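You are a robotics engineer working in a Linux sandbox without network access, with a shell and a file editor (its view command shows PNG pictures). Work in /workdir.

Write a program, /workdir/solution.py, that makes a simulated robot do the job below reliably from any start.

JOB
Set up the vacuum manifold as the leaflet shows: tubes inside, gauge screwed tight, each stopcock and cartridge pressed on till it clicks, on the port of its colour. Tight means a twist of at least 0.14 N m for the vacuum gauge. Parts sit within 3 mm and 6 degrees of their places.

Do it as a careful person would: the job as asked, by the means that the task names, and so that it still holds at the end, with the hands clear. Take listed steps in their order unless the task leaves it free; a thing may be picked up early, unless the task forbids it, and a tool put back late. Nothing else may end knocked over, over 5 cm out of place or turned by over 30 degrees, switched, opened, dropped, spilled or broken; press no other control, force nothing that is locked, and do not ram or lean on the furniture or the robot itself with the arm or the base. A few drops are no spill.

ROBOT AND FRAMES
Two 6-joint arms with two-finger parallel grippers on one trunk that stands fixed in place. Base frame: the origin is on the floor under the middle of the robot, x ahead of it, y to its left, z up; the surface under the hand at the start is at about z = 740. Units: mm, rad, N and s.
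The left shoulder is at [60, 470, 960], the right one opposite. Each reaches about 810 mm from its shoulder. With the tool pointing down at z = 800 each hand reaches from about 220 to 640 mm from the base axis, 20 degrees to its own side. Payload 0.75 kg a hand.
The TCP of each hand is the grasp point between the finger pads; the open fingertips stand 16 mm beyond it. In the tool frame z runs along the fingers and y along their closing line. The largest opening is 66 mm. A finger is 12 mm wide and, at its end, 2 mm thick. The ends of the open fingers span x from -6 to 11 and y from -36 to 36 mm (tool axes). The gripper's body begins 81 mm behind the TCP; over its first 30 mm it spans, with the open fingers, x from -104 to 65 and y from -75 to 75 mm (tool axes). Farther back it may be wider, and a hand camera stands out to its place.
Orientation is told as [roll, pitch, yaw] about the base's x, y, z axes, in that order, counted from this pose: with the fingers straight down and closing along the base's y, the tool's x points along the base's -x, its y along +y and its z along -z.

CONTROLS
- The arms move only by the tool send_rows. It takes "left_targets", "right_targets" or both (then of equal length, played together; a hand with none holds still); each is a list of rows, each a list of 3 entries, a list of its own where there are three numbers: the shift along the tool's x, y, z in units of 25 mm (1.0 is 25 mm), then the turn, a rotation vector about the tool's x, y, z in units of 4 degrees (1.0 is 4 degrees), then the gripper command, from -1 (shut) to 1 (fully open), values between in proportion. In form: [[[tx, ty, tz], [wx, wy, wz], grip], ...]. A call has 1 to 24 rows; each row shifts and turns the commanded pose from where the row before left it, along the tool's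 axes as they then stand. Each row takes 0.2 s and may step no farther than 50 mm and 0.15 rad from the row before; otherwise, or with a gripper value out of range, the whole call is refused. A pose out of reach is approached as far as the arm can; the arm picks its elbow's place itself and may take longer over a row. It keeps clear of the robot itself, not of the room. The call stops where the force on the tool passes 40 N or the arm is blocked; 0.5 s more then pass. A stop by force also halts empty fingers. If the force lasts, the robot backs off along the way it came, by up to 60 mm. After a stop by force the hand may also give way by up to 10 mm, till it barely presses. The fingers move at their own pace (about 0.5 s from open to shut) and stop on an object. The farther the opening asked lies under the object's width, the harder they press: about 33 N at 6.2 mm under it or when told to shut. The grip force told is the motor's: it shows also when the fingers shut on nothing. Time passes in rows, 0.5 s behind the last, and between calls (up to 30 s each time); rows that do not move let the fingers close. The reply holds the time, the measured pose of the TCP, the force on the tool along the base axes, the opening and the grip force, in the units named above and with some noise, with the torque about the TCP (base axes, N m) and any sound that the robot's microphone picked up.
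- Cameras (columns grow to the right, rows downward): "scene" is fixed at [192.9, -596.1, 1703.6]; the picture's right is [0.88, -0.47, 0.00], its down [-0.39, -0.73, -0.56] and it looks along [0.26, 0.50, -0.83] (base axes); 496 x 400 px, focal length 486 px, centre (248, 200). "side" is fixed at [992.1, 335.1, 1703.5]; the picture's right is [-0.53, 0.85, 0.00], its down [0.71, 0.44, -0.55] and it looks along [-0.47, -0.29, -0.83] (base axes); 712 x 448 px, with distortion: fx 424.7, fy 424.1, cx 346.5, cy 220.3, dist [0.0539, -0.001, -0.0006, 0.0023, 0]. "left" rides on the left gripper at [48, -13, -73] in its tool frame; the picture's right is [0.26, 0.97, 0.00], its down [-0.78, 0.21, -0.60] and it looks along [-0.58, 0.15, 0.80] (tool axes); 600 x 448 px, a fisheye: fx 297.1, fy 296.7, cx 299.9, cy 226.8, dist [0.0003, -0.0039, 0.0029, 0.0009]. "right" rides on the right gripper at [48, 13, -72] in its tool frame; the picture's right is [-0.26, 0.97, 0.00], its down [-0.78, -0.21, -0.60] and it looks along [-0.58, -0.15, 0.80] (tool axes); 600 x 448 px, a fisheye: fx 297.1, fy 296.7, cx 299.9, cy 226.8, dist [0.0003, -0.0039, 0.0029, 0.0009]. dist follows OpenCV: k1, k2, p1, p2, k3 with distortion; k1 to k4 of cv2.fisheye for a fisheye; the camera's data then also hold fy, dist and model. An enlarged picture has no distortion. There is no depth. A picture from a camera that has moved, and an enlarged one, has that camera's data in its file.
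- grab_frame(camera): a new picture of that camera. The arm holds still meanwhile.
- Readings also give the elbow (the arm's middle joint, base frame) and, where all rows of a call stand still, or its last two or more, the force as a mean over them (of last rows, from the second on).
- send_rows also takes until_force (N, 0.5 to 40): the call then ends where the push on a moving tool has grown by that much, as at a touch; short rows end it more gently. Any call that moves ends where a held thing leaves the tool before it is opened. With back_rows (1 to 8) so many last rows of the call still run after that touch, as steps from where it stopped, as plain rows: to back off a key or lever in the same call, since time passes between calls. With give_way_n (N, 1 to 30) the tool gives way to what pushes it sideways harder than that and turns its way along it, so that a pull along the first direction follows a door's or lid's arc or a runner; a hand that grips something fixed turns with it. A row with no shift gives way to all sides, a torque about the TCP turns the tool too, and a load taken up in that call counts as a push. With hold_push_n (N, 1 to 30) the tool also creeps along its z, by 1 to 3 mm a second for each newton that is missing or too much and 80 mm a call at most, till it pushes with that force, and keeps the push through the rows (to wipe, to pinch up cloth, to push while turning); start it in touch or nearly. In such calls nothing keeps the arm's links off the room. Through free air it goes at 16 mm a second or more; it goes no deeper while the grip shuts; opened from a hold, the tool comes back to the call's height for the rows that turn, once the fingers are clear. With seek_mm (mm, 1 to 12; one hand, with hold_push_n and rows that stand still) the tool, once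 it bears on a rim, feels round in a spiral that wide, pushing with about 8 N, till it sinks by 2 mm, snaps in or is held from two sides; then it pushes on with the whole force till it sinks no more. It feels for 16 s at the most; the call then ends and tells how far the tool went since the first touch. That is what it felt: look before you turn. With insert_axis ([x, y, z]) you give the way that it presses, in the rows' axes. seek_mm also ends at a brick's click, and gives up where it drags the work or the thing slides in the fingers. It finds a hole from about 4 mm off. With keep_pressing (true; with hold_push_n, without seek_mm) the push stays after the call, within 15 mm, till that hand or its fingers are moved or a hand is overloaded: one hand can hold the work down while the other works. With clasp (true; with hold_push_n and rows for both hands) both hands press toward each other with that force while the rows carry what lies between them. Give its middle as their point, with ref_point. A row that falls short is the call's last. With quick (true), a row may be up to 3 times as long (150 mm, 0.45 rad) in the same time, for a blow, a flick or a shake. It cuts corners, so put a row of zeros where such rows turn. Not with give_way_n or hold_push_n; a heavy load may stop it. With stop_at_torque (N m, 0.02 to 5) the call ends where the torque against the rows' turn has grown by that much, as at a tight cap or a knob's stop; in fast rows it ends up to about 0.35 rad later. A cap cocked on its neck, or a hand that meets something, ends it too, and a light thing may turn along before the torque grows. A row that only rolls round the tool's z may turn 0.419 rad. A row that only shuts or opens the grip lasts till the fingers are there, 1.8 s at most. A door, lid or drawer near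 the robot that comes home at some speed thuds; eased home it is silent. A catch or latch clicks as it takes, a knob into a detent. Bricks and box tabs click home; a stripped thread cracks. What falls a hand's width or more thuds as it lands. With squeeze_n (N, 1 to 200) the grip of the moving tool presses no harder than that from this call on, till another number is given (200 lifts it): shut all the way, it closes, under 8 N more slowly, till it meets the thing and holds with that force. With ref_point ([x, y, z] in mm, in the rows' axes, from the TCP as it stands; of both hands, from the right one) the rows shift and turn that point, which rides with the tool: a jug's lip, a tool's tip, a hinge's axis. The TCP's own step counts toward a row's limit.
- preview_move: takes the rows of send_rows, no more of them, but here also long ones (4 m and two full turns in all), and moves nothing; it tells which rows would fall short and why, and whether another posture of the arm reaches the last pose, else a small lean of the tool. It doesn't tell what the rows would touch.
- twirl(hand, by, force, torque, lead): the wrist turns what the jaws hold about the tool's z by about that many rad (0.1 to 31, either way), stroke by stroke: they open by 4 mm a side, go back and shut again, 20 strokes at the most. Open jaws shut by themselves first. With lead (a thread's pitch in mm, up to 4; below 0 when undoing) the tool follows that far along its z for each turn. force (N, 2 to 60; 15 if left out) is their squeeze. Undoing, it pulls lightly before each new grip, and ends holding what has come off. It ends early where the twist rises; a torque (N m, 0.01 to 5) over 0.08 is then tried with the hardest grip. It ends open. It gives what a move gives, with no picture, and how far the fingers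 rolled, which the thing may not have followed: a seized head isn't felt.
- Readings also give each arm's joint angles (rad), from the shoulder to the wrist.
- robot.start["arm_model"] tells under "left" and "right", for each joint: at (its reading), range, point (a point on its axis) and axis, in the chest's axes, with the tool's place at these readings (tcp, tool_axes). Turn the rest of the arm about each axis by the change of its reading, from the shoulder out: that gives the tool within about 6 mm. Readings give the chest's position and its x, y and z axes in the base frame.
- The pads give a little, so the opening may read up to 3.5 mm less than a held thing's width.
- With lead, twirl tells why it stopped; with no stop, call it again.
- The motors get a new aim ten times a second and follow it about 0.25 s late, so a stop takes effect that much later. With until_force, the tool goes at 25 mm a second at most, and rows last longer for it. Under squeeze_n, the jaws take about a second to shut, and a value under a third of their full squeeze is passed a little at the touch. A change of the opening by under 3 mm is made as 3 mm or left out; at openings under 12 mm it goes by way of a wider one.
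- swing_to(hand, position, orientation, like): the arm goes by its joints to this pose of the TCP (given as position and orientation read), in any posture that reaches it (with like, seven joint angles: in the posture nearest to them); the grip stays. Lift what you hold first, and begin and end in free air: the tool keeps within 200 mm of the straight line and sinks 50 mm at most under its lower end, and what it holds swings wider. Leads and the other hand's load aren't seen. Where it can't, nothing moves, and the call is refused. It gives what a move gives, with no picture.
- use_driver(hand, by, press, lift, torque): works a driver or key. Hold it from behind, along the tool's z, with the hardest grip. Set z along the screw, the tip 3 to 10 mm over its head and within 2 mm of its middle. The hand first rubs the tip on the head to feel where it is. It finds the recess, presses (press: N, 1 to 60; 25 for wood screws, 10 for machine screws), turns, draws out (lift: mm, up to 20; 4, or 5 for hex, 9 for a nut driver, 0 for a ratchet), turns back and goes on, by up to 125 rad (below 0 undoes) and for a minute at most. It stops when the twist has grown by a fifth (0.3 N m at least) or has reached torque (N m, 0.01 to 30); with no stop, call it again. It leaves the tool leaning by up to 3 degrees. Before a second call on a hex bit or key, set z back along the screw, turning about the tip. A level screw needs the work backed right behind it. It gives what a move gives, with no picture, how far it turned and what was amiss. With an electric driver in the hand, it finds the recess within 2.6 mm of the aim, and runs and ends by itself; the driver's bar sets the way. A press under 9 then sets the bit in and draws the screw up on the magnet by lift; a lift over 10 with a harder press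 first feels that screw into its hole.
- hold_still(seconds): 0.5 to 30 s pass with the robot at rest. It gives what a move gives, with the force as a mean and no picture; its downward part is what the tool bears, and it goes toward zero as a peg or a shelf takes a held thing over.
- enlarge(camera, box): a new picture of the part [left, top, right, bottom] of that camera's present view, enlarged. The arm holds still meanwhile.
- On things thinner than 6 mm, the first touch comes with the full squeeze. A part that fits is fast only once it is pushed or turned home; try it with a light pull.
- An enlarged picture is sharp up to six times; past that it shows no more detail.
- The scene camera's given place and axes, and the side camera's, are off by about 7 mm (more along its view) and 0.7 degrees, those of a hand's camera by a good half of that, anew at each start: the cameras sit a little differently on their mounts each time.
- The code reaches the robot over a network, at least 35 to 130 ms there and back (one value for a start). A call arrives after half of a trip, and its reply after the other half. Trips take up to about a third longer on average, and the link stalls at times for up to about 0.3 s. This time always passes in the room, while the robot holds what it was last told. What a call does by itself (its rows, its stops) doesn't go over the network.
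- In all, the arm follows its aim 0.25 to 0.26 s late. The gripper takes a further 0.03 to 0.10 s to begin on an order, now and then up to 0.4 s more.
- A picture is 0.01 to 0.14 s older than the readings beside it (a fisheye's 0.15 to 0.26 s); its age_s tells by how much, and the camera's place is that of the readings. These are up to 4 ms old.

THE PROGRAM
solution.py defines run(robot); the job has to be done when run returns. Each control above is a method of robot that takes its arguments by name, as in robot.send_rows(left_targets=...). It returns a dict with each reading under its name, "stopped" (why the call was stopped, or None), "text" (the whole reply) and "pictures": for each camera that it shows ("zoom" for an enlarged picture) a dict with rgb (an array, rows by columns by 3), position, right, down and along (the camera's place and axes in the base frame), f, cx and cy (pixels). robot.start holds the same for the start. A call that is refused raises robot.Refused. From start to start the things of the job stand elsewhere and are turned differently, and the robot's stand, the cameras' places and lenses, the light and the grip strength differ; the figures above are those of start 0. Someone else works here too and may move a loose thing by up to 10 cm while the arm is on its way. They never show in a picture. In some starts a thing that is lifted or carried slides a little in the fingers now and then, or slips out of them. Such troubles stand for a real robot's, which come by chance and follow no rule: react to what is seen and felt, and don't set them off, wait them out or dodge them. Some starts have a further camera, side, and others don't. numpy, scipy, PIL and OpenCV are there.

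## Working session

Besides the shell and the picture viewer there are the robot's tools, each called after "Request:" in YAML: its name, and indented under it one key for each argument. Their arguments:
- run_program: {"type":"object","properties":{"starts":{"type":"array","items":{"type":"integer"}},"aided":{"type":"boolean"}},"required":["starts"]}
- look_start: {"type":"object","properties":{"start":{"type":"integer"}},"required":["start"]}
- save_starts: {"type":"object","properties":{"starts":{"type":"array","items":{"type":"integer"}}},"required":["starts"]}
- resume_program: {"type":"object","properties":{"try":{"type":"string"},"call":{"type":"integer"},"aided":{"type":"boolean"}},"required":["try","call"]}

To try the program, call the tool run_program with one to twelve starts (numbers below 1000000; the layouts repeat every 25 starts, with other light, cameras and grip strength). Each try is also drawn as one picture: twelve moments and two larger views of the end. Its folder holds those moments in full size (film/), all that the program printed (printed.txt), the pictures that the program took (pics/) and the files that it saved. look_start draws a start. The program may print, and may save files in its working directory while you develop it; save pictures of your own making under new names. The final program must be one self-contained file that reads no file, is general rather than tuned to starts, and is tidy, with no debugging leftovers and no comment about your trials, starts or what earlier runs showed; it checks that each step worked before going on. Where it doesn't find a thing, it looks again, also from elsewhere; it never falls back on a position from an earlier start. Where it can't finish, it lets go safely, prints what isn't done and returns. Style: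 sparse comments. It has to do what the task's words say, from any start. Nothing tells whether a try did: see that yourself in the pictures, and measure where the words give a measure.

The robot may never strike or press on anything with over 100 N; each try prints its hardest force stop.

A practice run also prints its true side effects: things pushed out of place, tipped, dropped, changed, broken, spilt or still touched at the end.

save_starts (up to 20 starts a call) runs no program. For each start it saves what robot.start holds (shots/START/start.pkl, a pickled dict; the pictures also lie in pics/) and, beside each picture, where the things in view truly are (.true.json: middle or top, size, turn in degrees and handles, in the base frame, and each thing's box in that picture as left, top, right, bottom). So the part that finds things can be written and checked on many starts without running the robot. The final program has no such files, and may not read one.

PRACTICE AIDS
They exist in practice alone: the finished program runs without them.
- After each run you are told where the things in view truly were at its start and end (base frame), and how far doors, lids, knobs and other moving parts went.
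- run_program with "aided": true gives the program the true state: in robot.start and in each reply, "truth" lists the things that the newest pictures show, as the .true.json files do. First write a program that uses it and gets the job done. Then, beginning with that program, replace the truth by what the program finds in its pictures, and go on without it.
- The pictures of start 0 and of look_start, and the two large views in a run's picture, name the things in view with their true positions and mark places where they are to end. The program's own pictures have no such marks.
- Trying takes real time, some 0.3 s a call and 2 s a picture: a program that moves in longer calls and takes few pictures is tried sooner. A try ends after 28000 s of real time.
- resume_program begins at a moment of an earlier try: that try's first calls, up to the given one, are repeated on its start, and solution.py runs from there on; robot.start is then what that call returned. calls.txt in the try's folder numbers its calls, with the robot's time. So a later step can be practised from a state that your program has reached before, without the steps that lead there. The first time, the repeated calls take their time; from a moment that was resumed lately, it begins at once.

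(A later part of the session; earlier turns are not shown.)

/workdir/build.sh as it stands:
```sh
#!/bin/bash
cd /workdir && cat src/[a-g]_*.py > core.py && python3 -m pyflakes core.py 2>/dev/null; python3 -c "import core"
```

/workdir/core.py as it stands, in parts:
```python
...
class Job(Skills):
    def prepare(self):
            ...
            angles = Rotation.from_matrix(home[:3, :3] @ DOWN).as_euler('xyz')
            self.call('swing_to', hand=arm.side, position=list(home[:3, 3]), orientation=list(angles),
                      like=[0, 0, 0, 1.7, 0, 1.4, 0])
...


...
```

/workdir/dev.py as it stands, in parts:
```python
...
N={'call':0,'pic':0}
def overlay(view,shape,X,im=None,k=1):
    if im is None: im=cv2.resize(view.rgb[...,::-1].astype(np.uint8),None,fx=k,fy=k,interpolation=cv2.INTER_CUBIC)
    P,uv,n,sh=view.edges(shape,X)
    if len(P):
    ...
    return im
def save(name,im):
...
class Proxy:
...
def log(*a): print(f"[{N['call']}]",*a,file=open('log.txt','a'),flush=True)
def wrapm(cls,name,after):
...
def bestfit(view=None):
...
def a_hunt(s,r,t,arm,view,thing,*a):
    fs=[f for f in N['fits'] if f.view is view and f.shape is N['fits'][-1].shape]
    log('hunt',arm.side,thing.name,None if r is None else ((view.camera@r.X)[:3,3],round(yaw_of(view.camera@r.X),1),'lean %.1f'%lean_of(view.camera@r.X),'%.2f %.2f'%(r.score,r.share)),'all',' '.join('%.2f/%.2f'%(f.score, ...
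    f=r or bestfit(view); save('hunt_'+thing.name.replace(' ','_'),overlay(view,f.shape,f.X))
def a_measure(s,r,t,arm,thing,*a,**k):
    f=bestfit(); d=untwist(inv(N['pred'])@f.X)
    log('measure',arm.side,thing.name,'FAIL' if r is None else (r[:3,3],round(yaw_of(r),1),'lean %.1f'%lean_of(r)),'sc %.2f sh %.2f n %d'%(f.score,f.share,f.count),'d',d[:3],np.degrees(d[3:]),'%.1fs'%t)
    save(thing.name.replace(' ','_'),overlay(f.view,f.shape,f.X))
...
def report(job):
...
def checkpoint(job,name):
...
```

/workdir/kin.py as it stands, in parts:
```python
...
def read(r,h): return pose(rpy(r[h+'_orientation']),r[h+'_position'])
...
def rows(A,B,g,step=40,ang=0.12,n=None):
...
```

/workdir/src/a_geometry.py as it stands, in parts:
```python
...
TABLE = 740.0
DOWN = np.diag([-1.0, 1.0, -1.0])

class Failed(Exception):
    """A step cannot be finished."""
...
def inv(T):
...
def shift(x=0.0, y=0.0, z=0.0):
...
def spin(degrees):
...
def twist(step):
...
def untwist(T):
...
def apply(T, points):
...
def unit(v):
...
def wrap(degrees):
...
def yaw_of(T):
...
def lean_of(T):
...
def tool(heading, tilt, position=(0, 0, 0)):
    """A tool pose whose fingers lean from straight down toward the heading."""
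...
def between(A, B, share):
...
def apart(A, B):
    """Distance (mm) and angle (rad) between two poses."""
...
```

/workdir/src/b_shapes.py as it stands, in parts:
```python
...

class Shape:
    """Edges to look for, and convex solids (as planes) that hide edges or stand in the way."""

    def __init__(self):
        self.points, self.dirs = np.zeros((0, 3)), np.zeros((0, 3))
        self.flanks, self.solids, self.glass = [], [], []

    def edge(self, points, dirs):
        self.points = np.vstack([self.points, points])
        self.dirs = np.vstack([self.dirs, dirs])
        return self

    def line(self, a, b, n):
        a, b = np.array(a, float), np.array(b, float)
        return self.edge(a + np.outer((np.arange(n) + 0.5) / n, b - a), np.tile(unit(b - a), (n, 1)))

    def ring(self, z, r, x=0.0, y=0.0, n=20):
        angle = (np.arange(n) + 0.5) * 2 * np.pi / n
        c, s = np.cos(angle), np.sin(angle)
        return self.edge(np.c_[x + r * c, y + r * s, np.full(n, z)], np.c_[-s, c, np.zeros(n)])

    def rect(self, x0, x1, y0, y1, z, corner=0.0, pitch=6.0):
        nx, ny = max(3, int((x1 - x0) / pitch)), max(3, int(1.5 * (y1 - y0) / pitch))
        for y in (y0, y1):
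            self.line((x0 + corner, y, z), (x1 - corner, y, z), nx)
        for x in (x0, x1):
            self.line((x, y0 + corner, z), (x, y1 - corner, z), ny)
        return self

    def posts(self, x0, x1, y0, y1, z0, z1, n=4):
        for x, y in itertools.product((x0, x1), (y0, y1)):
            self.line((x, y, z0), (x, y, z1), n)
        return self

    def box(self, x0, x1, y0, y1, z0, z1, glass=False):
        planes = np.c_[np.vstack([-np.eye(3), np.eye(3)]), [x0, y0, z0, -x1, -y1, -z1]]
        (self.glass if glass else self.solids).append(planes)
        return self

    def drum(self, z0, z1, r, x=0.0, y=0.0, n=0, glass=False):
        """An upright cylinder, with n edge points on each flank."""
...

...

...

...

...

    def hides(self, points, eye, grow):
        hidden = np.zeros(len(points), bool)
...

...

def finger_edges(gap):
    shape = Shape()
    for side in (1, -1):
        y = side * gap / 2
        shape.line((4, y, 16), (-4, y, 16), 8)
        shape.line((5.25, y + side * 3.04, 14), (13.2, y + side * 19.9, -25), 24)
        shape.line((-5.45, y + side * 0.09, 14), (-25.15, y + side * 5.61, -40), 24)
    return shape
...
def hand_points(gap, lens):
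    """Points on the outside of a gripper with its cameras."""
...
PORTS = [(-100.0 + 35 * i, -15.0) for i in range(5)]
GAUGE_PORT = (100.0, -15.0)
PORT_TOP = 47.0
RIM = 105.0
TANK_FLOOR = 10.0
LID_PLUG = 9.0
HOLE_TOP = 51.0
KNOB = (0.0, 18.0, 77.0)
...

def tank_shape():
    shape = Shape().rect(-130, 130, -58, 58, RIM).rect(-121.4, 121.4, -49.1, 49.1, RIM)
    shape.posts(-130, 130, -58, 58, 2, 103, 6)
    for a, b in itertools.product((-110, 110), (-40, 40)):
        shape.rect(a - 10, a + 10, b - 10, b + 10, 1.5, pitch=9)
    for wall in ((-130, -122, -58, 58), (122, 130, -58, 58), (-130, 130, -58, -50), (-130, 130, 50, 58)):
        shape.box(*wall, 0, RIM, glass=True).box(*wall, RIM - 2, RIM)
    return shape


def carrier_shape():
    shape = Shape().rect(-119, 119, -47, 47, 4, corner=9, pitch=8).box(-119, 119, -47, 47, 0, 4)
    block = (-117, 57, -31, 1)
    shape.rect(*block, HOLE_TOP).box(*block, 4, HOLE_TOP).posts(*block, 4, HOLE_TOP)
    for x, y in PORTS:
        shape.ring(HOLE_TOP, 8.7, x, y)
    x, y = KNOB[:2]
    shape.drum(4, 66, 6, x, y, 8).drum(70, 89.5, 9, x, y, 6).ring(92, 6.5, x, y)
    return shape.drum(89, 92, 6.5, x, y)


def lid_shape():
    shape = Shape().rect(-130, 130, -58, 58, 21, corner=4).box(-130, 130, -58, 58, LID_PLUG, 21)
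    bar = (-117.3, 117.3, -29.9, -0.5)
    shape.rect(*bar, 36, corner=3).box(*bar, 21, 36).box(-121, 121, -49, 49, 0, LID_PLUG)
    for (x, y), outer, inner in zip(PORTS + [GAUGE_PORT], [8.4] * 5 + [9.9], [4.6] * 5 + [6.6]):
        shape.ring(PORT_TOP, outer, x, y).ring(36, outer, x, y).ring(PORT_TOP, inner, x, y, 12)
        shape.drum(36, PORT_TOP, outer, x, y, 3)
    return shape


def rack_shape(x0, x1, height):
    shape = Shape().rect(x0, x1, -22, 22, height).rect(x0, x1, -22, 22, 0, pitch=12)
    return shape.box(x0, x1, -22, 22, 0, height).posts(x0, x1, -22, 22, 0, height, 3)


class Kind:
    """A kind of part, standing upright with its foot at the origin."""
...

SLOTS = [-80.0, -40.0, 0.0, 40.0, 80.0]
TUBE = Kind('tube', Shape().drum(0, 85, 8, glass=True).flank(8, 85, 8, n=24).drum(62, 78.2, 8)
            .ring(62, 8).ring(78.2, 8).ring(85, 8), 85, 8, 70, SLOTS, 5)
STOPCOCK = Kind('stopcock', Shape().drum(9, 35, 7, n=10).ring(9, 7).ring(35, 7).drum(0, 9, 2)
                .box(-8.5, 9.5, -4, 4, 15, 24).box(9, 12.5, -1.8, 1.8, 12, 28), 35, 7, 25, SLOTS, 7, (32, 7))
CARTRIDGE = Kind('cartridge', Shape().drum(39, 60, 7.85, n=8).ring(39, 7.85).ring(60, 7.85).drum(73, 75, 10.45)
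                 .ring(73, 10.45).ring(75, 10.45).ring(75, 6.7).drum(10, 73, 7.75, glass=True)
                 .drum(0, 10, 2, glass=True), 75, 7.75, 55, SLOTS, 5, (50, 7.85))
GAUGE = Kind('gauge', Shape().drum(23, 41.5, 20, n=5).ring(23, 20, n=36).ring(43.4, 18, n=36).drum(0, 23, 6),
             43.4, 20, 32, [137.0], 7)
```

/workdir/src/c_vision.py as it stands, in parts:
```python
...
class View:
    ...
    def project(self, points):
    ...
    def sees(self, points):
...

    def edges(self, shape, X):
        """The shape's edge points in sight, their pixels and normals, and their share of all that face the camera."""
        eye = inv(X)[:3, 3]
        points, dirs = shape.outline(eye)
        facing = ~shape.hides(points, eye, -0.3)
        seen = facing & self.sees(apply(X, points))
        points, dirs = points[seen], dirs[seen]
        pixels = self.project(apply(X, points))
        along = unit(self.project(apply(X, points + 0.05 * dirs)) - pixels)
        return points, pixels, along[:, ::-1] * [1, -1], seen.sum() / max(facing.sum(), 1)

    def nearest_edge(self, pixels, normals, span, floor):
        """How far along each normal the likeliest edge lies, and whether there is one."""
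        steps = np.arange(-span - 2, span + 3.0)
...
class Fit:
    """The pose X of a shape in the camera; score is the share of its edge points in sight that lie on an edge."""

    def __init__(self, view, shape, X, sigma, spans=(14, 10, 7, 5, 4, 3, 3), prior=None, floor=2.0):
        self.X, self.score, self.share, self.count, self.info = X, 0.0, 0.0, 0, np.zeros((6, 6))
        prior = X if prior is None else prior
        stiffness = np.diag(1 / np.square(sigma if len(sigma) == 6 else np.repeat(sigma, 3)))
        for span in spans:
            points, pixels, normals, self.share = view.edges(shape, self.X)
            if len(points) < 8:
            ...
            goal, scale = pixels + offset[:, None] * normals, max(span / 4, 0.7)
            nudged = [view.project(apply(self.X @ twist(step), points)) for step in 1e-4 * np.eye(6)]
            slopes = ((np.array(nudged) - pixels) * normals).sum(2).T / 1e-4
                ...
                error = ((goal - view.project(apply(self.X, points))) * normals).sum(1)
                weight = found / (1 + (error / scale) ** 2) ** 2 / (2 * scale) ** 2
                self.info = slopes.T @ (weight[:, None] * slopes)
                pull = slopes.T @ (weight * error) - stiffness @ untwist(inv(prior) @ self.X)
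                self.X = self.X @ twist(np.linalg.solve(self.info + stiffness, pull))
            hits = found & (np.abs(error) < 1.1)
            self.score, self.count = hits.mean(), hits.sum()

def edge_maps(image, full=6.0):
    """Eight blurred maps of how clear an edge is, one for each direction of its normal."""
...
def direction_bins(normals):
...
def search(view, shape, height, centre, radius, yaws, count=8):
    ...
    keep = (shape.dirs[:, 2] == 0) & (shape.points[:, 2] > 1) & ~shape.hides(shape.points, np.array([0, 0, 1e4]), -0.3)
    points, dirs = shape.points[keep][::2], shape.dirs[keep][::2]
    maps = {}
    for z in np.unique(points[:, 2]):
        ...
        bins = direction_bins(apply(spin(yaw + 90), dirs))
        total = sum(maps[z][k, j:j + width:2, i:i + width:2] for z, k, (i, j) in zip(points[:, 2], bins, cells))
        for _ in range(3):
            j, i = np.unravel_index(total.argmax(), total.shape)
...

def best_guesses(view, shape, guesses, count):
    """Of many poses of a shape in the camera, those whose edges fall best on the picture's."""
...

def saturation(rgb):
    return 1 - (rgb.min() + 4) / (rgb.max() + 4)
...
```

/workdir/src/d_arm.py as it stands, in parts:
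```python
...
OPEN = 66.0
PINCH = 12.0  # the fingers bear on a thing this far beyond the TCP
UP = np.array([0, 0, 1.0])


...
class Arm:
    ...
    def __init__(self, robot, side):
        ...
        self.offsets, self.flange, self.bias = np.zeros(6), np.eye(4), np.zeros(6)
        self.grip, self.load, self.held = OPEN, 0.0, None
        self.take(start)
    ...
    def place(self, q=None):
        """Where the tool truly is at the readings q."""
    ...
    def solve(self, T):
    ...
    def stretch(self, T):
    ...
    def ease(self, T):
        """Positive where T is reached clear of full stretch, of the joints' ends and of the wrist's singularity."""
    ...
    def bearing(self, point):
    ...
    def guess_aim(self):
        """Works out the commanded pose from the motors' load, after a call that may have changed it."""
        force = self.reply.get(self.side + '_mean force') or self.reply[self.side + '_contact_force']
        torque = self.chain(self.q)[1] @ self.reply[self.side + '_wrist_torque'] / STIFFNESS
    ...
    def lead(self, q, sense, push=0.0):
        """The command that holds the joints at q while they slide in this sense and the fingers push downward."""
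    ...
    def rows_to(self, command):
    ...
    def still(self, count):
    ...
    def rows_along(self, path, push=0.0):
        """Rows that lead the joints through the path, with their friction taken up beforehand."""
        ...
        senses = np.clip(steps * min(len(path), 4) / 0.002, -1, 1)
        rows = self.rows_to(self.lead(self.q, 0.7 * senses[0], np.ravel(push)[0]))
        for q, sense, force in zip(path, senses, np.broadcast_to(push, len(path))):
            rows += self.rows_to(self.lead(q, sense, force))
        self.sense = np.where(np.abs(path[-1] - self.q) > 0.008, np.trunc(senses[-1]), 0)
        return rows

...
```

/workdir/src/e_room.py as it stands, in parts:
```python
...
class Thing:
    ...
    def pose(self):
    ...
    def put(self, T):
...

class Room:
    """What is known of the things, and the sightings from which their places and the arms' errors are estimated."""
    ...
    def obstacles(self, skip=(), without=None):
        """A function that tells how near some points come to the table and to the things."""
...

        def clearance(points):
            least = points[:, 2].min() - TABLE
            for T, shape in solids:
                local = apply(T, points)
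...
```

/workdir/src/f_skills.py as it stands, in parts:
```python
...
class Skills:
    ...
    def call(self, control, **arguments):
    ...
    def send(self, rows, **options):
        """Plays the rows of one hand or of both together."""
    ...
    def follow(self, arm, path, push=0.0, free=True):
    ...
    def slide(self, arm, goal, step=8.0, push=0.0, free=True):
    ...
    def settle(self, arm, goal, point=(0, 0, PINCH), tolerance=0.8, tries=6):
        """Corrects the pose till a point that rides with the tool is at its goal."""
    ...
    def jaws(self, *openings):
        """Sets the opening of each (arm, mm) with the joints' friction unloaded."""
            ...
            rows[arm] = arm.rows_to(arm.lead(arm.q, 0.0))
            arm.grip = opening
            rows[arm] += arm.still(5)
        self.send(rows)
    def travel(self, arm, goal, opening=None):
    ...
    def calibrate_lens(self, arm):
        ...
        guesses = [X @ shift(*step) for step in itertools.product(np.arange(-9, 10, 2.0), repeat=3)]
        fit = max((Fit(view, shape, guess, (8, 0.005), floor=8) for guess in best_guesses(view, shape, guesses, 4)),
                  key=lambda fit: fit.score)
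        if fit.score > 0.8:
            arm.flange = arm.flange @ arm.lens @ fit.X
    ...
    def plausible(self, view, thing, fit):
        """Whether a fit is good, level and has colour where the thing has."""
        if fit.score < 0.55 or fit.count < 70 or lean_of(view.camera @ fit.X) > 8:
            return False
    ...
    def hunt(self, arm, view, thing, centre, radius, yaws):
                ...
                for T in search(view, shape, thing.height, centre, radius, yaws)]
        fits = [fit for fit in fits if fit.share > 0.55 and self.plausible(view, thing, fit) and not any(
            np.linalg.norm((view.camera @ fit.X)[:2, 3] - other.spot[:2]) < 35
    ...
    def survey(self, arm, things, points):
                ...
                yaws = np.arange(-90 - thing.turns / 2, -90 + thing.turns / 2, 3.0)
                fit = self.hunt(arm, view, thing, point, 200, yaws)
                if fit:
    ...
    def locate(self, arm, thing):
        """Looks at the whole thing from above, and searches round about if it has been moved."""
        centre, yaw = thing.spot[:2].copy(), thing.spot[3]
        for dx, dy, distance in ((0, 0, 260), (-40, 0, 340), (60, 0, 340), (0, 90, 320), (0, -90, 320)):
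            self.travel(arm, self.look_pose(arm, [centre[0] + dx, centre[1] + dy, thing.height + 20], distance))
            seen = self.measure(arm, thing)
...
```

View /workdir/tmp/a.png

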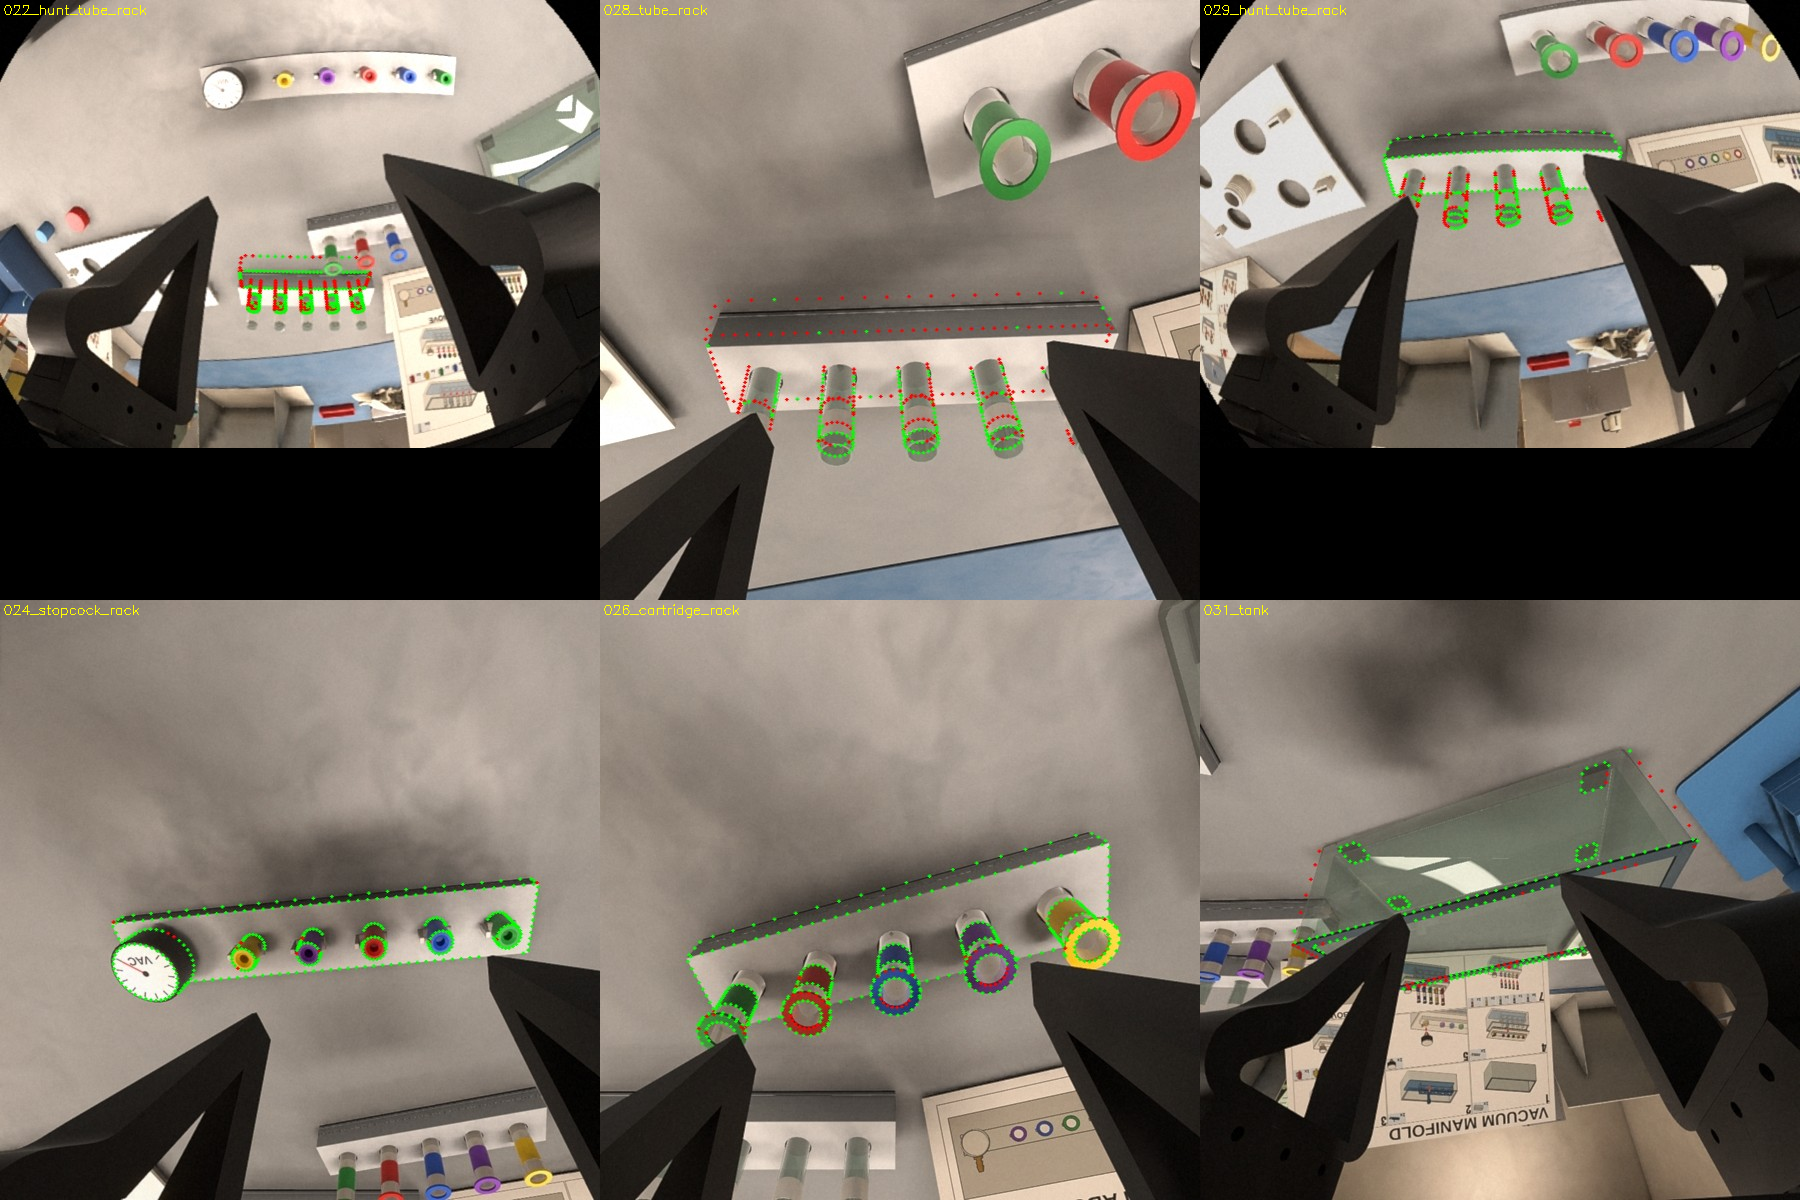

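```bash
cd /workdir && python3 - <<'EOF'
s=open('src/b_shapes.py').read()
a=s.index("class Shape:"); b=s.index("    def hides(")
s=s[:a]+'''class Shape:
    """Edges to look for, and convex solids (as planes) that hide edges or stand in the way."""

    def __init__(self, pitch=2.5):
        self.pitch, self.weight = pitch, 1.0
        self.points, self.dirs, self.weights = np.zeros((0, 3)), np.zeros((0, 3)), np.zeros(0)
        self.flanks, self.solids, self.glass = [], [], []

    def faint(self, weight):
        """Edges added from here on count this much."""
        self.weight = weight
        return self

    def edge(self, points, dirs, weights=None):
        self.points = np.vstack([self.points, points])
        self.dirs = np.vstack([self.dirs, dirs])
        self.weights = np.r_[self.weights, np.full(len(points), self.weight) if weights is None else weights]
        return self

    def steps(self, length):
        count = max(2, int(length / self.pitch))
        return (np.arange(count) + 0.5) / count

    def line(self, a, b):
        span = np.subtract(b, a, dtype=float)
        steps = self.steps(np.linalg.norm(span))
        return self.edge(a + np.outer(steps, span), np.tile(unit(span), (len(steps), 1)))

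    def ring(self, z, r, x=0.0, y=0.0):
        angle = 2 * np.pi * self.steps(2 * np.pi * r)
        c, s = np.cos(angle), np.sin(angle)
        return self.edge(np.c_[x + r * c, y + r * s, z + 0 * c], np.c_[-s, c, 0 * c])

    def rect(self, x0, x1, y0, y1, z, corner=0.0):
        for x, y in ((x0, y0), (x1, y1)):
            self.line((x0 + corner, y, z), (x1 - corner, y, z)).line((x, y0 + corner, z), (x, y1 - corner, z))
        return self

    def posts(self, x0, x1, y0, y1, z0, z1):
        for x, y in itertools.product((x0, x1), (y0, y1)):
            self.line((x, y, z0), (x, y, z1))
        return self

    def flank(self, z0, z1, r, x=0.0, y=0.0):
        """The two sides of an upright cylinder, wherever it is seen from."""
        self.flanks += [(x, y, z0 + (z1 - z0) * step, r, self.weight) for step in self.steps(z1 - z0)]
        return self

    def box(self, x0, x1, y0, y1, z0, z1, glass=False):
        planes = np.c_[np.vstack([-np.eye(3), np.eye(3)]), [x0, y0, z0, -x1, -y1, -z1]]
        (self.glass if glass else self.solids).append(planes)
        return self

    def drum(self, z0, z1, r, x=0.0, y=0.0, glass=False):
        angle = np.arange(12) * np.pi / 6
        c, s = np.cos(angle), np.sin(angle)
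        planes = np.vstack([np.c_[c, s, 0 * c, -(0.97 * r + c * x + s * y)], [0, 0, -1, z0], [0, 0, 1, -z1]])
        (self.glass if glass else self.solids).append(planes)
        return self

    def rod(self, z0, z1, r, x=0.0, y=0.0):
        return self.drum(z0, z1, r, x, y).flank(z0, z1, r, x, y).ring(z0, r, x, y).ring(z1, r, x, y)

    def hull(self, points):
        self.solids.append(np.unique(ConvexHull(points).equations.round(6), axis=0))
        return self

    def add(self, other, x=0.0, y=0.0, z=0.0):
        offset = np.array([x, y, z], float)
        for mine, theirs in ((self.solids, other.solids), (self.glass, other.glass)):
            mine += [np.c_[p[:, :3], p[:, 3] - p[:, :3] @ offset] for p in theirs]
        self.flanks += [(a + x, b + y, c + z, r, weight) for a, b, c, r, weight in other.flanks]
        return self.edge(other.points + offset, other.dirs, other.weights)

    def opaque(self):
        shape = Shape()
        shape.solids = self.solids + self.glass
        return shape

    def outline(self, eye):
        """Points, directions and weights of the edges as they lie for this eye."""
        x, y, z, r, weights = np.reshape(self.flanks, (-1, 5)).T
        toward = np.arctan2(eye[1] - y, eye[0] - x)
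        spread = np.arccos(np.minimum(r / np.hypot(eye[0] - x, eye[1] - y), 1))
        sides = [np.c_[x + r * np.cos(a), y + r * np.sin(a), z] for a in (toward - spread, toward + spread)]
        return (np.vstack([self.points] + sides), np.vstack([self.dirs, np.tile(UP, (2 * len(x), 1))]),
                np.r_[self.weights, weights, weights])

'''+s[b:]
s=s.replace("    shape = Shape()\n    for side in (1, -1):\n        y = side","    shape = Shape(1.3)\n    for side in (1, -1):\n        y = side")
s=s.replace("(-4, y, 16), 8)","(-4, y, 16))").replace("-25), 24)","-25))").replace("-40), 24)","-40))")
a=s.index("def tank_shape"); b=s.index("class Kind")
s=s[:a]+'''def tank_shape():
    shape = Shape().rect(-130, 130, -58, 58, RIM).rect(-121.4, 121.4, -49.1, 49.1, RIM).faint(0.5)
    for a, b in itertools.product((-110, 110), (-40, 40)):
        shape.rect(a - 10, a + 10, b - 10, b + 10, 1.5)
    for wall in ((-130, -122, -58, 58), (122, 130, -58, 58), (-130, 130, -58, -50), (-130, 130, 50, 58)):
        shape.box(*wall, 0, RIM, glass=True).box(*wall, RIM - 2, RIM)
    return shape


def carrier_shape():
    shape = Shape().rect(-119, 119, -47, 47, 4, corner=9).box(-119, 119, -47, 47, 0, 4)
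    for x, y in PORTS:
        shape.ring(HOLE_TOP, 8.7, x, y)
    block = (-117, 57, -31, 1)
    shape.rect(*block, HOLE_TOP).box(*block, 4, HOLE_TOP).faint(0.6).posts(*block, 4, HOLE_TOP)
    x, y = KNOB[:2]
    shape.flank(4, 66, 6, x, y).drum(4, 70, 6, x, y).flank(70, 89.5, 9, x, y).drum(70, 89.5, 9, x, y)
    return shape.ring(92, 6.5, x, y).drum(89, 92, 6.5, x, y)


def lid_shape():
    shape = Shape().rect(-130, 130, -58, 58, 21, corner=4).box(-130, 130, -58, 58, LID_PLUG, 21)
    for (x, y), outer, inner in zip(PORTS + [GAUGE_PORT], [8.4] * 5 + [9.9], [4.6] * 5 + [6.6]):
        shape.faint(1.0).rod(36, PORT_TOP, outer, x, y).faint(0.5).ring(PORT_TOP, inner, x, y)
    bar = (-117.3, 117.3, -29.9, -0.5)
    return shape.rect(*bar, 36, corner=3).box(*bar, 21, 36).box(-121, 121, -49, 49, 0, LID_PLUG)


def rack_shape(x0, x1, height):
    shape = Shape().rect(x0, x1, -22, 22, height).box(x0, x1, -22, 22, 0, height)
    return shape.faint(0.6).rect(x0, x1, -22, 22, 0).posts(x0, x1, -22, 22, 0, height)


'''+s[b:]
i=s.index("SLOTS = [")
s=s[:i]+'''SLOTS = [-80.0, -40.0, 0.0, 40.0, 80.0]
TUBE = Kind('tube', Shape(1.5).faint(0.4).drum(0, 85, 8, glass=True).flank(8, 62, 8).rod(62, 78.2, 8).flank(78.2, 85, 8)
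            .ring(85, 8), 85, 8, 70, SLOTS, 5)
STOPCOCK = Kind('stopcock', Shape(1.2).rod(9, 35, 7).drum(0, 9, 2).box(-8.5, 9.5, -4, 4, 15, 24)
                .box(9, 12.5, -1.8, 1.8, 12, 28), 35, 7, 25, SLOTS, 7, (32, 7))
CARTRIDGE = Kind('cartridge', Shape(1.5).rod(39, 60, 7.85).rod(73, 75, 10.45).ring(75, 6.7)
                 .drum(10, 73, 7.75, glass=True).drum(0, 10, 2, glass=True), 75, 7.75, 55, SLOTS, 5, (50, 7.85))
GAUGE = Kind('gauge', Shape(1.5).drum(23, 41.5, 20).flank(23, 41.5, 20).ring(23, 20).ring(43.4, 18).drum(0, 23, 6),
             43.4, 20, 32, [137.0], 7)


'''
open('src/b_shapes.py','w').write(s)

s=open('src/a_geometry.py').read()
s=s.replace("DOWN = np.diag([-1.0, 1.0, -1.0])","UP = np.array([0.0, 0.0, 1.0])\nDOWN = np.diag([-1.0, 1.0, -1.0])")
open('src/a_geometry.py','w').write(s)
s=open('src/d_arm.py').read()
s=s.replace("UP = np.array([0, 0, 1.0])\n","")
open('src/d_arm.py','w').write(s)

s=open('src/c_vision.py').read()
a=s.index("    def edges(self"); b=s.index("    def nearest_edge")
s=s[:a]+'''    def edges(self, shape, X):
        """The shape's edges in sight: points, pixels, normals, weights, and their share of all that face the camera."""
        eye = inv(X)[:3, 3]
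        points, dirs, weights = shape.outline(eye)
        facing = ~shape.hides(points, eye, -0.3)
        seen = facing & self.sees(apply(X, points))
        points, dirs, weights = points[seen], dirs[seen], weights[seen]
        pixels = self.project(apply(X, points))
        normals = unit(self.project(apply(X, points + 0.05 * dirs)) - pixels)[:, ::-1] * [1, -1]
        keep = np.unique((pixels // 4) @ [1, 1000] * 4 + direction_bins(normals) // 2, return_index=True)[1]
        return points[keep], pixels[keep], normals[keep], weights[keep], seen.sum() / max(facing.sum(), 1)

'''+s[b:]
s=s.replace("points, pixels, normals, self.share = view.edges","points, pixels, normals, weights, self.share = view.edges")
s=s.replace("weight = found / (1 +","weight = found * weights / (1 +")
s=s.replace("self.score, self.count = hits.mean(), hits.sum()","self.score, self.count = hits @ weights / weights.sum(), hits.sum()")
s=s.replace("    points, dirs = shape.points[keep][::2], shape.dirs[keep][::2]\n","    keep = np.flatnonzero(keep)[::max(1, keep.sum() // 130)]\n    points, dirs, weights = shape.points[keep], shape.dirs[keep], shape.weights[keep].tolist()\n")
s=s.replace("""        total = sum(maps[z][k, j:j + width:2, i:i + width:2] for z, k, (i, j) in zip(points[:, 2], bins, cells))
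""","""        total = sum(weight * maps[z][k, j:j + width:2, i:i + width:2]
                    for z, k, (i, j), weight in zip(points[:, 2], bins, cells, weights))
""")
a=s.index("def best_guesses"); b=s.index("def saturation")
s=s[:a]+'''def best_guesses(view, shape, X, guesses, count):
    """Of many poses of a shape near X, those whose edges fall best on the picture's."""
    maps = np.pad(edge_maps(cv2.pyrDown(view.image), 10.0), ((0, 0), (1, 1), (1, 1)))
    points, _, normals, weights, _ = view.edges(shape, X)
    bins, merits = direction_bins(normals), []
    for guess in guesses:
        i, j = (view.project(apply(guess, points)) / 2 + 1.5).astype(int).clip(0, np.array(maps.shape[:0:-1]) - 1).T
        merits.append(maps[bins, j, i] @ weights)
    return [guesses[i] for i in np.argsort(merits)[::-1][:count]]


'''+s[b:]
open('src/c_vision.py','w').write(s)

s=open('src/f_skills.py').read()
s=s.replace("""        fit = max((Fit(view, shape, guess, (8, 0.005), floor=8) for guess in best_guesses(view, shape, guesses, 4)),
                  key=lambda fit: fit.score)
""","""        fits = [Fit(view, shape, guess, (8, 0.005), floor=8) for guess in best_guesses(view, shape, X, guesses, 4)]
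        fit = max(fits, key=lambda fit: fit.score)
""")
s=s.replace("best_guesses(view, shape, guesses, 4)","best_guesses(view, shape, X, guesses, 4)")
s=s.replace("        if fit.score < 0.55 or fit.count < 70 or lean_of(view.camera @ fit.X) > 8:","        T = view.camera @ fit.X\n        if fit.score < 0.6 or fit.count < 60 or lean_of(T) > 8 or abs(T[2, 3] - thing.height) > 22:")
s=s.replace("fit.share > 0.55 and self.plausible","fit.share > 0.55 and fit.score > 0.68 and self.plausible")
s=s.replace("self.hunt(arm, view, thing, point, 200, yaws)","self.hunt(arm, view, thing, point, 160, yaws)")
s=s.replace("thing.height + 20], distance","thing.height + thing.body.points[:, 2].max() / 2], distance")
s=s.replace("            self.travel(arm, self.look_pose(arm, [centre[0] + dx, centre[1] + dy, thing.height + thing.body.points[:, 2].max() / 2], distance))","            self.travel(arm, self.look_pose(arm, [centre[0] + dx, centre[1] + dy, middle], distance), OPEN if not arm.held else None)")
s=s.replace("        centre, yaw = thing.spot[:2].copy(), thing.spot[3]\n","        centre, yaw = thing.spot[:2].copy(), thing.spot[3]\n        middle = thing.height + 0.6 * thing.body.points[:, 2].max()\n")
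open('src/f_skills.py','w').write(s)
s=open('dev.py').read()
s=s.replace("P,uv,n,sh=view.edges","P,uv,n,w,sh=view.edges")
open('dev.py','w').write(s)

s=open('src/e_room.py').read()
s=s.replace('''class Room:''','''class Held:
    """What a hand holds: its shape, its pose in the tool's frame, and the point of it that is pinched."""

    def __init__(self, name, shape, held_pose, point, corners):
        self.name, self.shape, self.pose, self.point, self.corners = name, shape, held_pose, point, corners
        self.cover = shape.opaque()


class Room:''')
open('src/e_room.py','w').write(s)
EOF
cat > src/g_job.py <<'EOF'
# ---------------------------------------------------------------- handling

HEADINGS = np.arange(-180, 180, 10.0)


def pinch(heading, tilt, point):
    """The tool's pose that pinches this point."""
    return tool(heading, tilt, point) @ shift(z=-PINCH)


class Handling(Skills):
    """Taking things, checking how they sit in the fingers, and setting them into others."""

    def merits(self, arm, stand, point, tilt, opening, rise, clearance, headings=HEADINGS):
        """For each heading, how well the hand gets at this point of a thing at the pose stand."""
        points, merits = hand_points(opening, arm.lens[:3, 3]), []
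        for heading in headings:
            T = stand @ pinch(heading, tilt, point)
            merit = min(arm.ease(T), arm.ease(shift(z=rise) @ T), 1.0)
            if merit > -0.3:
                merit = min(merit, (clearance(apply(T, points)) - 2) / 6)
            merits.append(merit - abs(wrap(yaw_of(stand) + heading - arm.bearing(T[:3, 3]))) / 600)
        return np.array(merits)

    def reach_for(self, arm, thing, local, opening, rise):
        """Brings the open fingers round a point of the thing; gives the thing's pose, or None if it has been moved."""
        before = thing.pose
        self.travel(arm, shift(z=rise) @ before @ local, OPEN)
        seen = self.measure(arm, thing)
        if seen is None:
            self.locate(arm, thing)
        if apart(before, thing.pose)[0] > 10 or apart(before, thing.pose)[1] > 0.08:
            return None
        if seen is None:
            seen = thing.pose
            self.travel(arm, shift(z=rise) @ seen @ local, OPEN)
        arm.grip = opening
        self.slide(arm, shift(z=rise - 4) @ seen @ local, step=3)
        self.slide(arm, seen @ local, step=6)
        closer = self.measure(arm, thing)
        seen = seen if closer is None or apart(closer @ local, seen @ local)[0] > 5 else closer
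        self.settle(arm, seen @ local, tolerance=1.0, tries=4)
        return seen

    def close_on(self, arm, name, shape, stand, point, width, corners):
        """Shuts the fingers on a thing at the pose stand, and tells whether they hold it."""
        self.jaws((arm, 0.0))
        if not width - 5 < arm.gap < width + 4:
            self.jaws((arm, width + 12))
            return False
        held = inv(arm.place()) @ stand
        arm.held = Held(name, shape, shift(y=-apply(held, point)[1]) @ held, point, corners)
        return True

    def rise(self, arm, height, step=8.0):
        here = arm.place()
        self.slide(arm, self.raised(arm, here, here[2, 3] + height), step, free=False)

    def inspect(self, arm, view=None):
        """Measures how the held thing sits in the fingers; tells whether it was seen there."""
        held = arm.held
        if view is None:
            view = self.picture(arm, apply(inv(arm.lens) @ held.pose, held.corners))
        view.blockers = view.blockers[:1]
        frame = pose(held.pose[:3, :3].T, held.point)
        sigma = (3, 0.6, 3, 0.015, 0.06, 0.03)
        X = inv(arm.lens) @ held.pose
        fit = Fit(view, held.shape, X, sigma, frame=frame)
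        if fit.score < 0.8:
            guesses = [X @ frame @ twist([x, 0, z, 0, turn, 0]) @ inv(frame) for x, z, turn in
                       itertools.product(range(-8, 9, 2), range(-10, 15, 2), np.arange(-0.3, 0.31, 0.03))]
            fits = [Fit(view, held.shape, guess, sigma, frame=frame)
                    for guess in best_guesses(view, held.shape, X, guesses, 4)]
            fit = max([fit] + fits, key=lambda fit: fit.score - 0.01 * apart(fit.X, X)[0])
        if fit.score < 0.55 or fit.count < 20:
            return False
        held.pose = arm.lens @ fit.X
        return True

    def present(self, arm, thing, seat, heights):
        """Brings the held thing over its seat in the other, lower after each look; gives the seat's pose."""
        goal = thing.pose @ seat
        for i, height in enumerate(heights):
            over = shift(z=height) @ goal @ inv(arm.held.pose)
            if i:
                self.slide(arm, over, step=5)
            else:
                self.travel(arm, over)
            self.inspect(arm)
            seen = self.measure(arm, thing)
            if seen is not None:
                goal = seen @ seat
        return goal

    def align(self, arm, goal, height, tolerance=0.7):
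        self.settle(arm, shift(z=height) @ goal @ inv(arm.held.pose), arm.held.pose[:3, 3], tolerance)

    def height_over(self, arm, goal):
        return (inv(goal) @ arm.place() @ arm.held.pose)[2, 3]

    def lower(self, arm, goal, height, push=0.0, step=4.0):
        """Moves the held thing straight to a height over the goal; gives the height that it got to."""
        path = arm.line(shift(z=height) @ goal @ inv(arm.held.pose), step)
        self.follow(arm, path + path[-1:], np.r_[np.linspace(arm.push, push, len(path)), push], free=False)
        return self.height_over(arm, goal)

    def let_go(self, arm, opening, rise):
        arm.load = 0.0
        self.jaws((arm, arm.grip))
        self.jaws((arm, opening))
        arm.held = None
        self.rise(arm, rise)


# ---------------------------------------------------------------- the job

class Job(Handling):

    def prepare(self):
        for arm in self.arms:
            home = self.home(arm)
            angles = Rotation.from_matrix(home[:3, :3] @ DOWN).as_euler('xyz')
            self.call('swing_to', hand=arm.side, position=list(home[:3, 3]), orientation=list(angles),
                      like=[0, 0, 0, 1.7, 0, 1.4, 0])
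            arm.aim = home
        self.jaws((self.left, OPEN), (self.right, OPEN))
        room = self.room
        for arm, things in ((self.left, [room.carrier, room.lid, room.tank]),
                            (self.right, [room.cocks, room.cartridges, room.tubes, room.tank])):
            side = np.sign(arm.shoulder[1])
            points = [(x, side * y) for x, y in ((420, 300), (600, 320), (480, 80), (330, 200), (600, 200), (480, 450),
                                                 (660, 420), (330, 400), (400, 0))]
            for point in points:
                self.travel(arm, self.look_pose(arm, [*point, TABLE], 340))
                if self.calibrate_lens(arm):
                    break
            self.survey(arm, things, points)
            for thing in things:
                if thing.spot is not None:
                    self.locate(arm, thing)
            self.park(arm)

    def tank_place(self):
        """A free place for the tank at which the right hand reaches all the ports and the left hand its middle."""
        tank, left, right = self.room.tank, self.left, self.right
        lid = RIM - LID_PLUG + PORT_TOP
        options = []
        for x, y, yaw in itertools.product(range(300, 500, 10), range(-60, 121, 10), range(-125, -50, 5)):
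            T = shift(x, y, TABLE) @ spin(yaw)
            gauge, port, knob = apply(T, [(*GAUGE_PORT, lid + 45), (*PORTS[0], lid + 95), np.add(KNOB, [0, 0, RIM + 15])])
            if apply(T, [(-130, -58, 0), (130, -58, 0)])[:, 0].min() > 240:
                cost = (3 * max(right.stretch(pinch(0, 0, gauge)) - 565, 0)
                        + max(right.stretch(pinch(right.bearing(port), 30, port)) - 560, 0)
                        + max(left.stretch(pinch(0, 0, knob)) - 570, 0)
                        + 0.03 * apart(T, tank.pose)[0] + 5 * apart(T, tank.pose)[1])
                options.append((cost, T))
        clearance = self.room.obstacles(skip=[tank])
        ring = Shape(8).rect(-130, 130, -58, 58, 0).points
        walls = np.vstack([ring + [0, 0, z] for z in (3, 14, 26, 45, 80)])
        best = np.inf, tank.pose
        for cost, T in sorted(options, key=lambda option: option[0]):
            if cost > best[0]:
                break
            least = clearance(apply(T, walls), table=False)
            if least > 8 and cost + 2 * max(25 - least, 0) < best[0]:
                way = np.vstack([apply(between(tank.pose, T, share), walls) for share in (0.2, 0.4, 0.6, 0.8)])
                if clearance(way, table=False) > 8:
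                    best = cost + 2 * max(25 - least, 0), T
        return best[1]

    def draw_tank(self):
        """Both hands take the tank by its end walls and set it down within reach."""
        tank = self.room.tank
        goal = self.tank_place()
        clearance = self.room.obstacles(skip=[tank])
        for arm, end in ((self.left, -125.7), (self.right, 125.7)):
            point, tilts = (end, 0, RIM - 16), range(0, 50, 5)
            merits = [min(self.merits(arm, T, point, tilt, 34, 45, clearance, [90])[0] for T in (tank.pose, goal))
                      - tilt / 200 for tilt in tilts]
            self.reach_for(arm, tank, pinch(90, tilts[np.argmax(merits)], point), 34, 40)
        self.jaws((self.left, 0.0), (self.right, 0.0))
        start = tank.pose
        count = int(apart(start, goal)[0] / 10) + 2
        lifts = [shift(z=2) @ start, shift(z=4) @ start, shift(z=6) @ start]
        across = [shift(z=6) @ between(start, goal, (i + 1) / count) for i in range(count)]
        lands = [shift(z=z) @ goal for z in (6, 4, 2, 0, 0)]
        grips = {arm: inv(start) @ arm.place() for arm in self.arms}
        for poses, push in ((lifts, [-2, -5, -7.5]), (across, -7.5), (lands, [-7.5, -7, -5, -2, 0])):
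            self.send({arm: arm.rows_along([arm.solve(T @ grips[arm]) for T in poses], push) for arm in self.arms})
        tank.put(goal)
        self.jaws((self.left, 34), (self.right, 34))
        for arm in self.arms:
            self.rise(arm, 45)
        self.park(self.right)
        self.locate(self.left, tank)

    def fetch(self, thing, point, width, goal, opening, rise, load):
        """The left hand takes the carrier or the lid, closing across it."""
        arm, headings, tilts = self.left, np.array([0.0, 180.0]), range(0, 35, 5)
        for _ in range(4):
            clearance = self.room.obstacles(skip=[thing])
            merits = np.array([np.minimum(self.merits(arm, thing.pose, point, tilt, opening, 60, clearance, headings),
                                          self.merits(arm, goal, point, tilt, opening, rise, lambda _: 10, headings))
                               - tilt / 150 for tilt in tilts])
            i, j = np.unravel_index(merits.argmax(), merits.shape)
            seen = self.reach_for(arm, thing, pinch(headings[j], tilts[i], point), opening, 40)
            if seen is None:
                continue
            if self.close_on(arm, thing.name, thing.body, seen, point, width, thing.body.corners()):
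                thing.carried, arm.load = True, load
                self.rise(arm, 40)
                self.inspect(arm)
                return
            self.rise(arm, 40)
        raise Failed(f'the {thing.name} could not be taken')

    def put_carrier(self):
        arm, tank, carrier = self.left, self.room.tank, self.room.carrier
        self.fetch(carrier, KNOB, 18, shift(z=RIM) @ tank.pose, 34, 25, 1.5)
        goal = self.present(arm, tank, shift(z=TANK_FLOOR), [RIM - TANK_FLOOR + 22, RIM - TANK_FLOOR + 8])
        self.align(arm, goal, RIM - TANK_FLOOR + 6)
        self.lower(arm, goal, RIM - TANK_FLOOR - 14)
        self.lower(arm, goal, 10, step=6)
        self.lower(arm, goal, -4, push=2)
        carrier.height, carrier.carried = TABLE + TANK_FLOOR, False
        carrier.put(goal)
        self.let_go(arm, 28, 70)
        self.locate(arm, carrier)
        self.park(arm)

    def take(self, rack, key, target, seat, opening, depth):
        """The right hand takes a part out of its rack, in a grip that also suits its seat; gives that seat."""
        arm, (kind, position) = self.right, rack.parts[key]
        point, tilts = (0, 0, kind.grip), [0] if kind is GAUGE else range(15, 50, 5)
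        headings = HEADINGS[np.abs(wrap(2 * HEADINGS)) <= 80] if kind is STOPCOCK else HEADINGS
        for _ in range(4):
            clearance, options = self.room.obstacles(without=key), []
            for tilt in tilts:
                here = self.merits(arm, rack.pose @ shift(*position), point, tilt, opening, 60, clearance, headings)
                there = self.merits(arm, target.pose @ seat, point, tilt, opening, depth + 20, clearance, headings)
                i = np.minimum(here, there).argmax() if kind is STOPCOCK else here.argmax()
                j = i if kind is STOPCOCK else there.argmax()
                options.append((min(here[i], there[j]) - abs(tilt - 27) / 100, tilt, headings[i], headings[j]))
            self.choice = max(options)
            _, tilt, heading, final = max(options)
            local = shift(*position) @ pinch(heading, tilt, point)
            seen = self.reach_for(arm, rack, local, opening, kind.length - kind.grip + 20)
            if seen is None:
                continue
            corners = np.vstack([Shape(6).ring(z, kind.radius).points for z in np.linspace(0, kind.length, 8)])
            if self.close_on(arm, kind.name, kind.shape, seen @ shift(*position), point, 2 * kind.radius, corners):
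                del rack.parts[key]
                self.rise(arm, rack.body.points[:, 2].max() - kind.foot + 12, 5)
                self.inspect(arm)
                return seat @ spin(final - heading)
            self.rise(arm, 40)
        raise Failed(f'a {kind.name} could not be taken')

    def put_tube(self, i):
        arm, carrier = self.right, self.room.carrier
        position = (*PORTS[i], 4.0)
        seat = self.take(self.room.tubes, ('tube', 4 - i), carrier, shift(*position) @ shift(z=12), 27, RIM - 20)
        goal = self.present(arm, carrier, seat @ shift(z=-12), [RIM - TANK_FLOOR + 12, HOLE_TOP + 4])
        self.align(arm, goal, HOLE_TOP + 1)
        self.lower(arm, goal, HOLE_TOP - 20)
        self.lower(arm, goal, 10)
        carrier.parts['tube', i] = TUBE, position
        self.let_go(arm, 22, 60)


def run(robot):
    Job(robot).prepare()
EOF
python3 - <<'EOF'
s=open('src/c_vision.py').read()
s=s.replace("prior=None, floor=2.0):","frame=np.eye(4), floor=2.0):")
s=s.replace("        prior = X if prior is None else prior\n","        prior, back = inv(X @ frame), inv(frame)\n")
s=s.replace("apply(self.X @ twist(step), points)","apply(self.X @ frame @ twist(step) @ back, points)")
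s=s.replace("untwist(inv(prior) @ self.X)","untwist(prior @ self.X @ frame)")
s=s.replace("self.X = self.X @ twist(np.linalg.solve(self.info + stiffness, pull))","self.X = self.X @ frame @ twist(np.linalg.solve(self.info + stiffness, pull)) @ back")
open('src/c_vision.py','w').write(s)
s=open('src/e_room.py').read()
s=s.replace("""        def clearance(points):
            least = points[:, 2].min() - TABLE
""","""        def clearance(points, table=True):
            least = points[:, 2].min() - TABLE if table else np.inf
""")
open('src/e_room.py','w').write(s)
s=open('src/b_shapes.py').read()
s=s.replace("""    def opaque(self):""","""    def corners(self):
        \"\"\"Some points on the outside, down to the foot.\"\"\"
        points = self.points[::8]
        return np.vstack([points, points * [1, 1, 0]])

    def opaque(self):""")
open('src/b_shapes.py','w').write(s)
s=open('src/d_arm.py').read()
s=s.replace("self.grip, self.load, self.held = OPEN, 0.0, None","self.grip, self.load, self.push, self.held, self.sense = OPEN, 0.0, 0.0, None, np.zeros(6)")
s=s.replace("0.7 * senses[0], np.ravel(push)[0]))","0.7 * senses[0], self.push))")
s=s.replace("            rows += self.rows_to(self.lead(q, sense, force))\n","            rows += self.rows_to(self.lead(q, sense, force))\n            self.push = force\n")
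open('src/d_arm.py','w').write(s)
s=open('src/f_skills.py').read()
s=s.replace("            arm.grip = opening\n            rows[arm] += arm.still(5)","            arm.grip, arm.push = opening, 0.0\n            rows[arm] += arm.still(5)")
open('src/f_skills.py','w').write(s)
EOF
cat >> dev.py <<'EOF'
def a_inspect(s,r,t,arm,*a,**k):
    f=bestfit(); H=arm.lens@f.X; d=untwist(inv(N['held'])@H); p=apply(H,arm.held.point)
    log('inspect',arm.held.name,r,'sc %.2f sh %.2f n %d'%(f.score,f.share,f.count),'pinch',p,'tip d',H[:3,3]-N['held'][:3,3],'rot',np.degrees(N['held'][:3,:3]@d[3:]),'lean %.1f'%lean_of(arm.place()@H),'gap',arm.gap,'%.1fs'%t)
    save('held_'+arm.held.name.replace(' ','_'),overlay(f.view,f.shape,f.X))
_i=Handling.inspect
def i2(s,arm,*a,**k):
    N['held']=arm.held.pose.copy(); return _i(s,arm,*a,**k)
Handling.inspect=i2
wrapm(Handling,'inspect',a_inspect)
def frc(arm): return np.array(arm.reply.get(arm.side+'_mean force') or arm.reply[arm.side+'_contact_force'])
def a_lower(s,r,t,arm,goal,height,push=0,**k):
    d=untwist(inv(goal)@arm.place()@arm.held.pose); log('lower to',round(height,1),'push',push,'got',d[:3],np.degrees(d[3:]),'F',frc(arm),'gap',arm.gap)
wrapm(Handling,'lower',a_lower)
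wrapm(Skills,'jaws',lambda s,r,t,*a:log('jaws',[(x.side,o,x.gap,x.reply[x.side+'_grasp_force'],x.place()[:3,3]) for x,o in a]))
wrapm(Job,'tank_place',lambda s,r,t:log('tank_place',r[:3,3],yaw_of(r),'%.1fs'%t))
wrapm(Job,'take',lambda s,r,t,*a:log('took',a[1],getattr(s,'choice',None),'%.1fs'%t))
def steps(job,names):
    try:
        for n in names:
            log('=====',n); p=n.split(':'); getattr(job,p[0])(*map(int,p[1:])); checkpoint(job,n.replace(':',''))
    except Exception: log(traceback.format_exc()); print(traceback.format_exc()[-600:])
    report(job)
EOF
cat > solution.py <<'EOF'
import sys; sys.path.insert(0,'/workdir')
from dev import *
def run(robot):
    job=Job(Proxy(robot))
    steps(job,['prepare','draw_tank','put_carrier','put_tube:0'])
EOF
./build.sh
```

```text
(no output)
```

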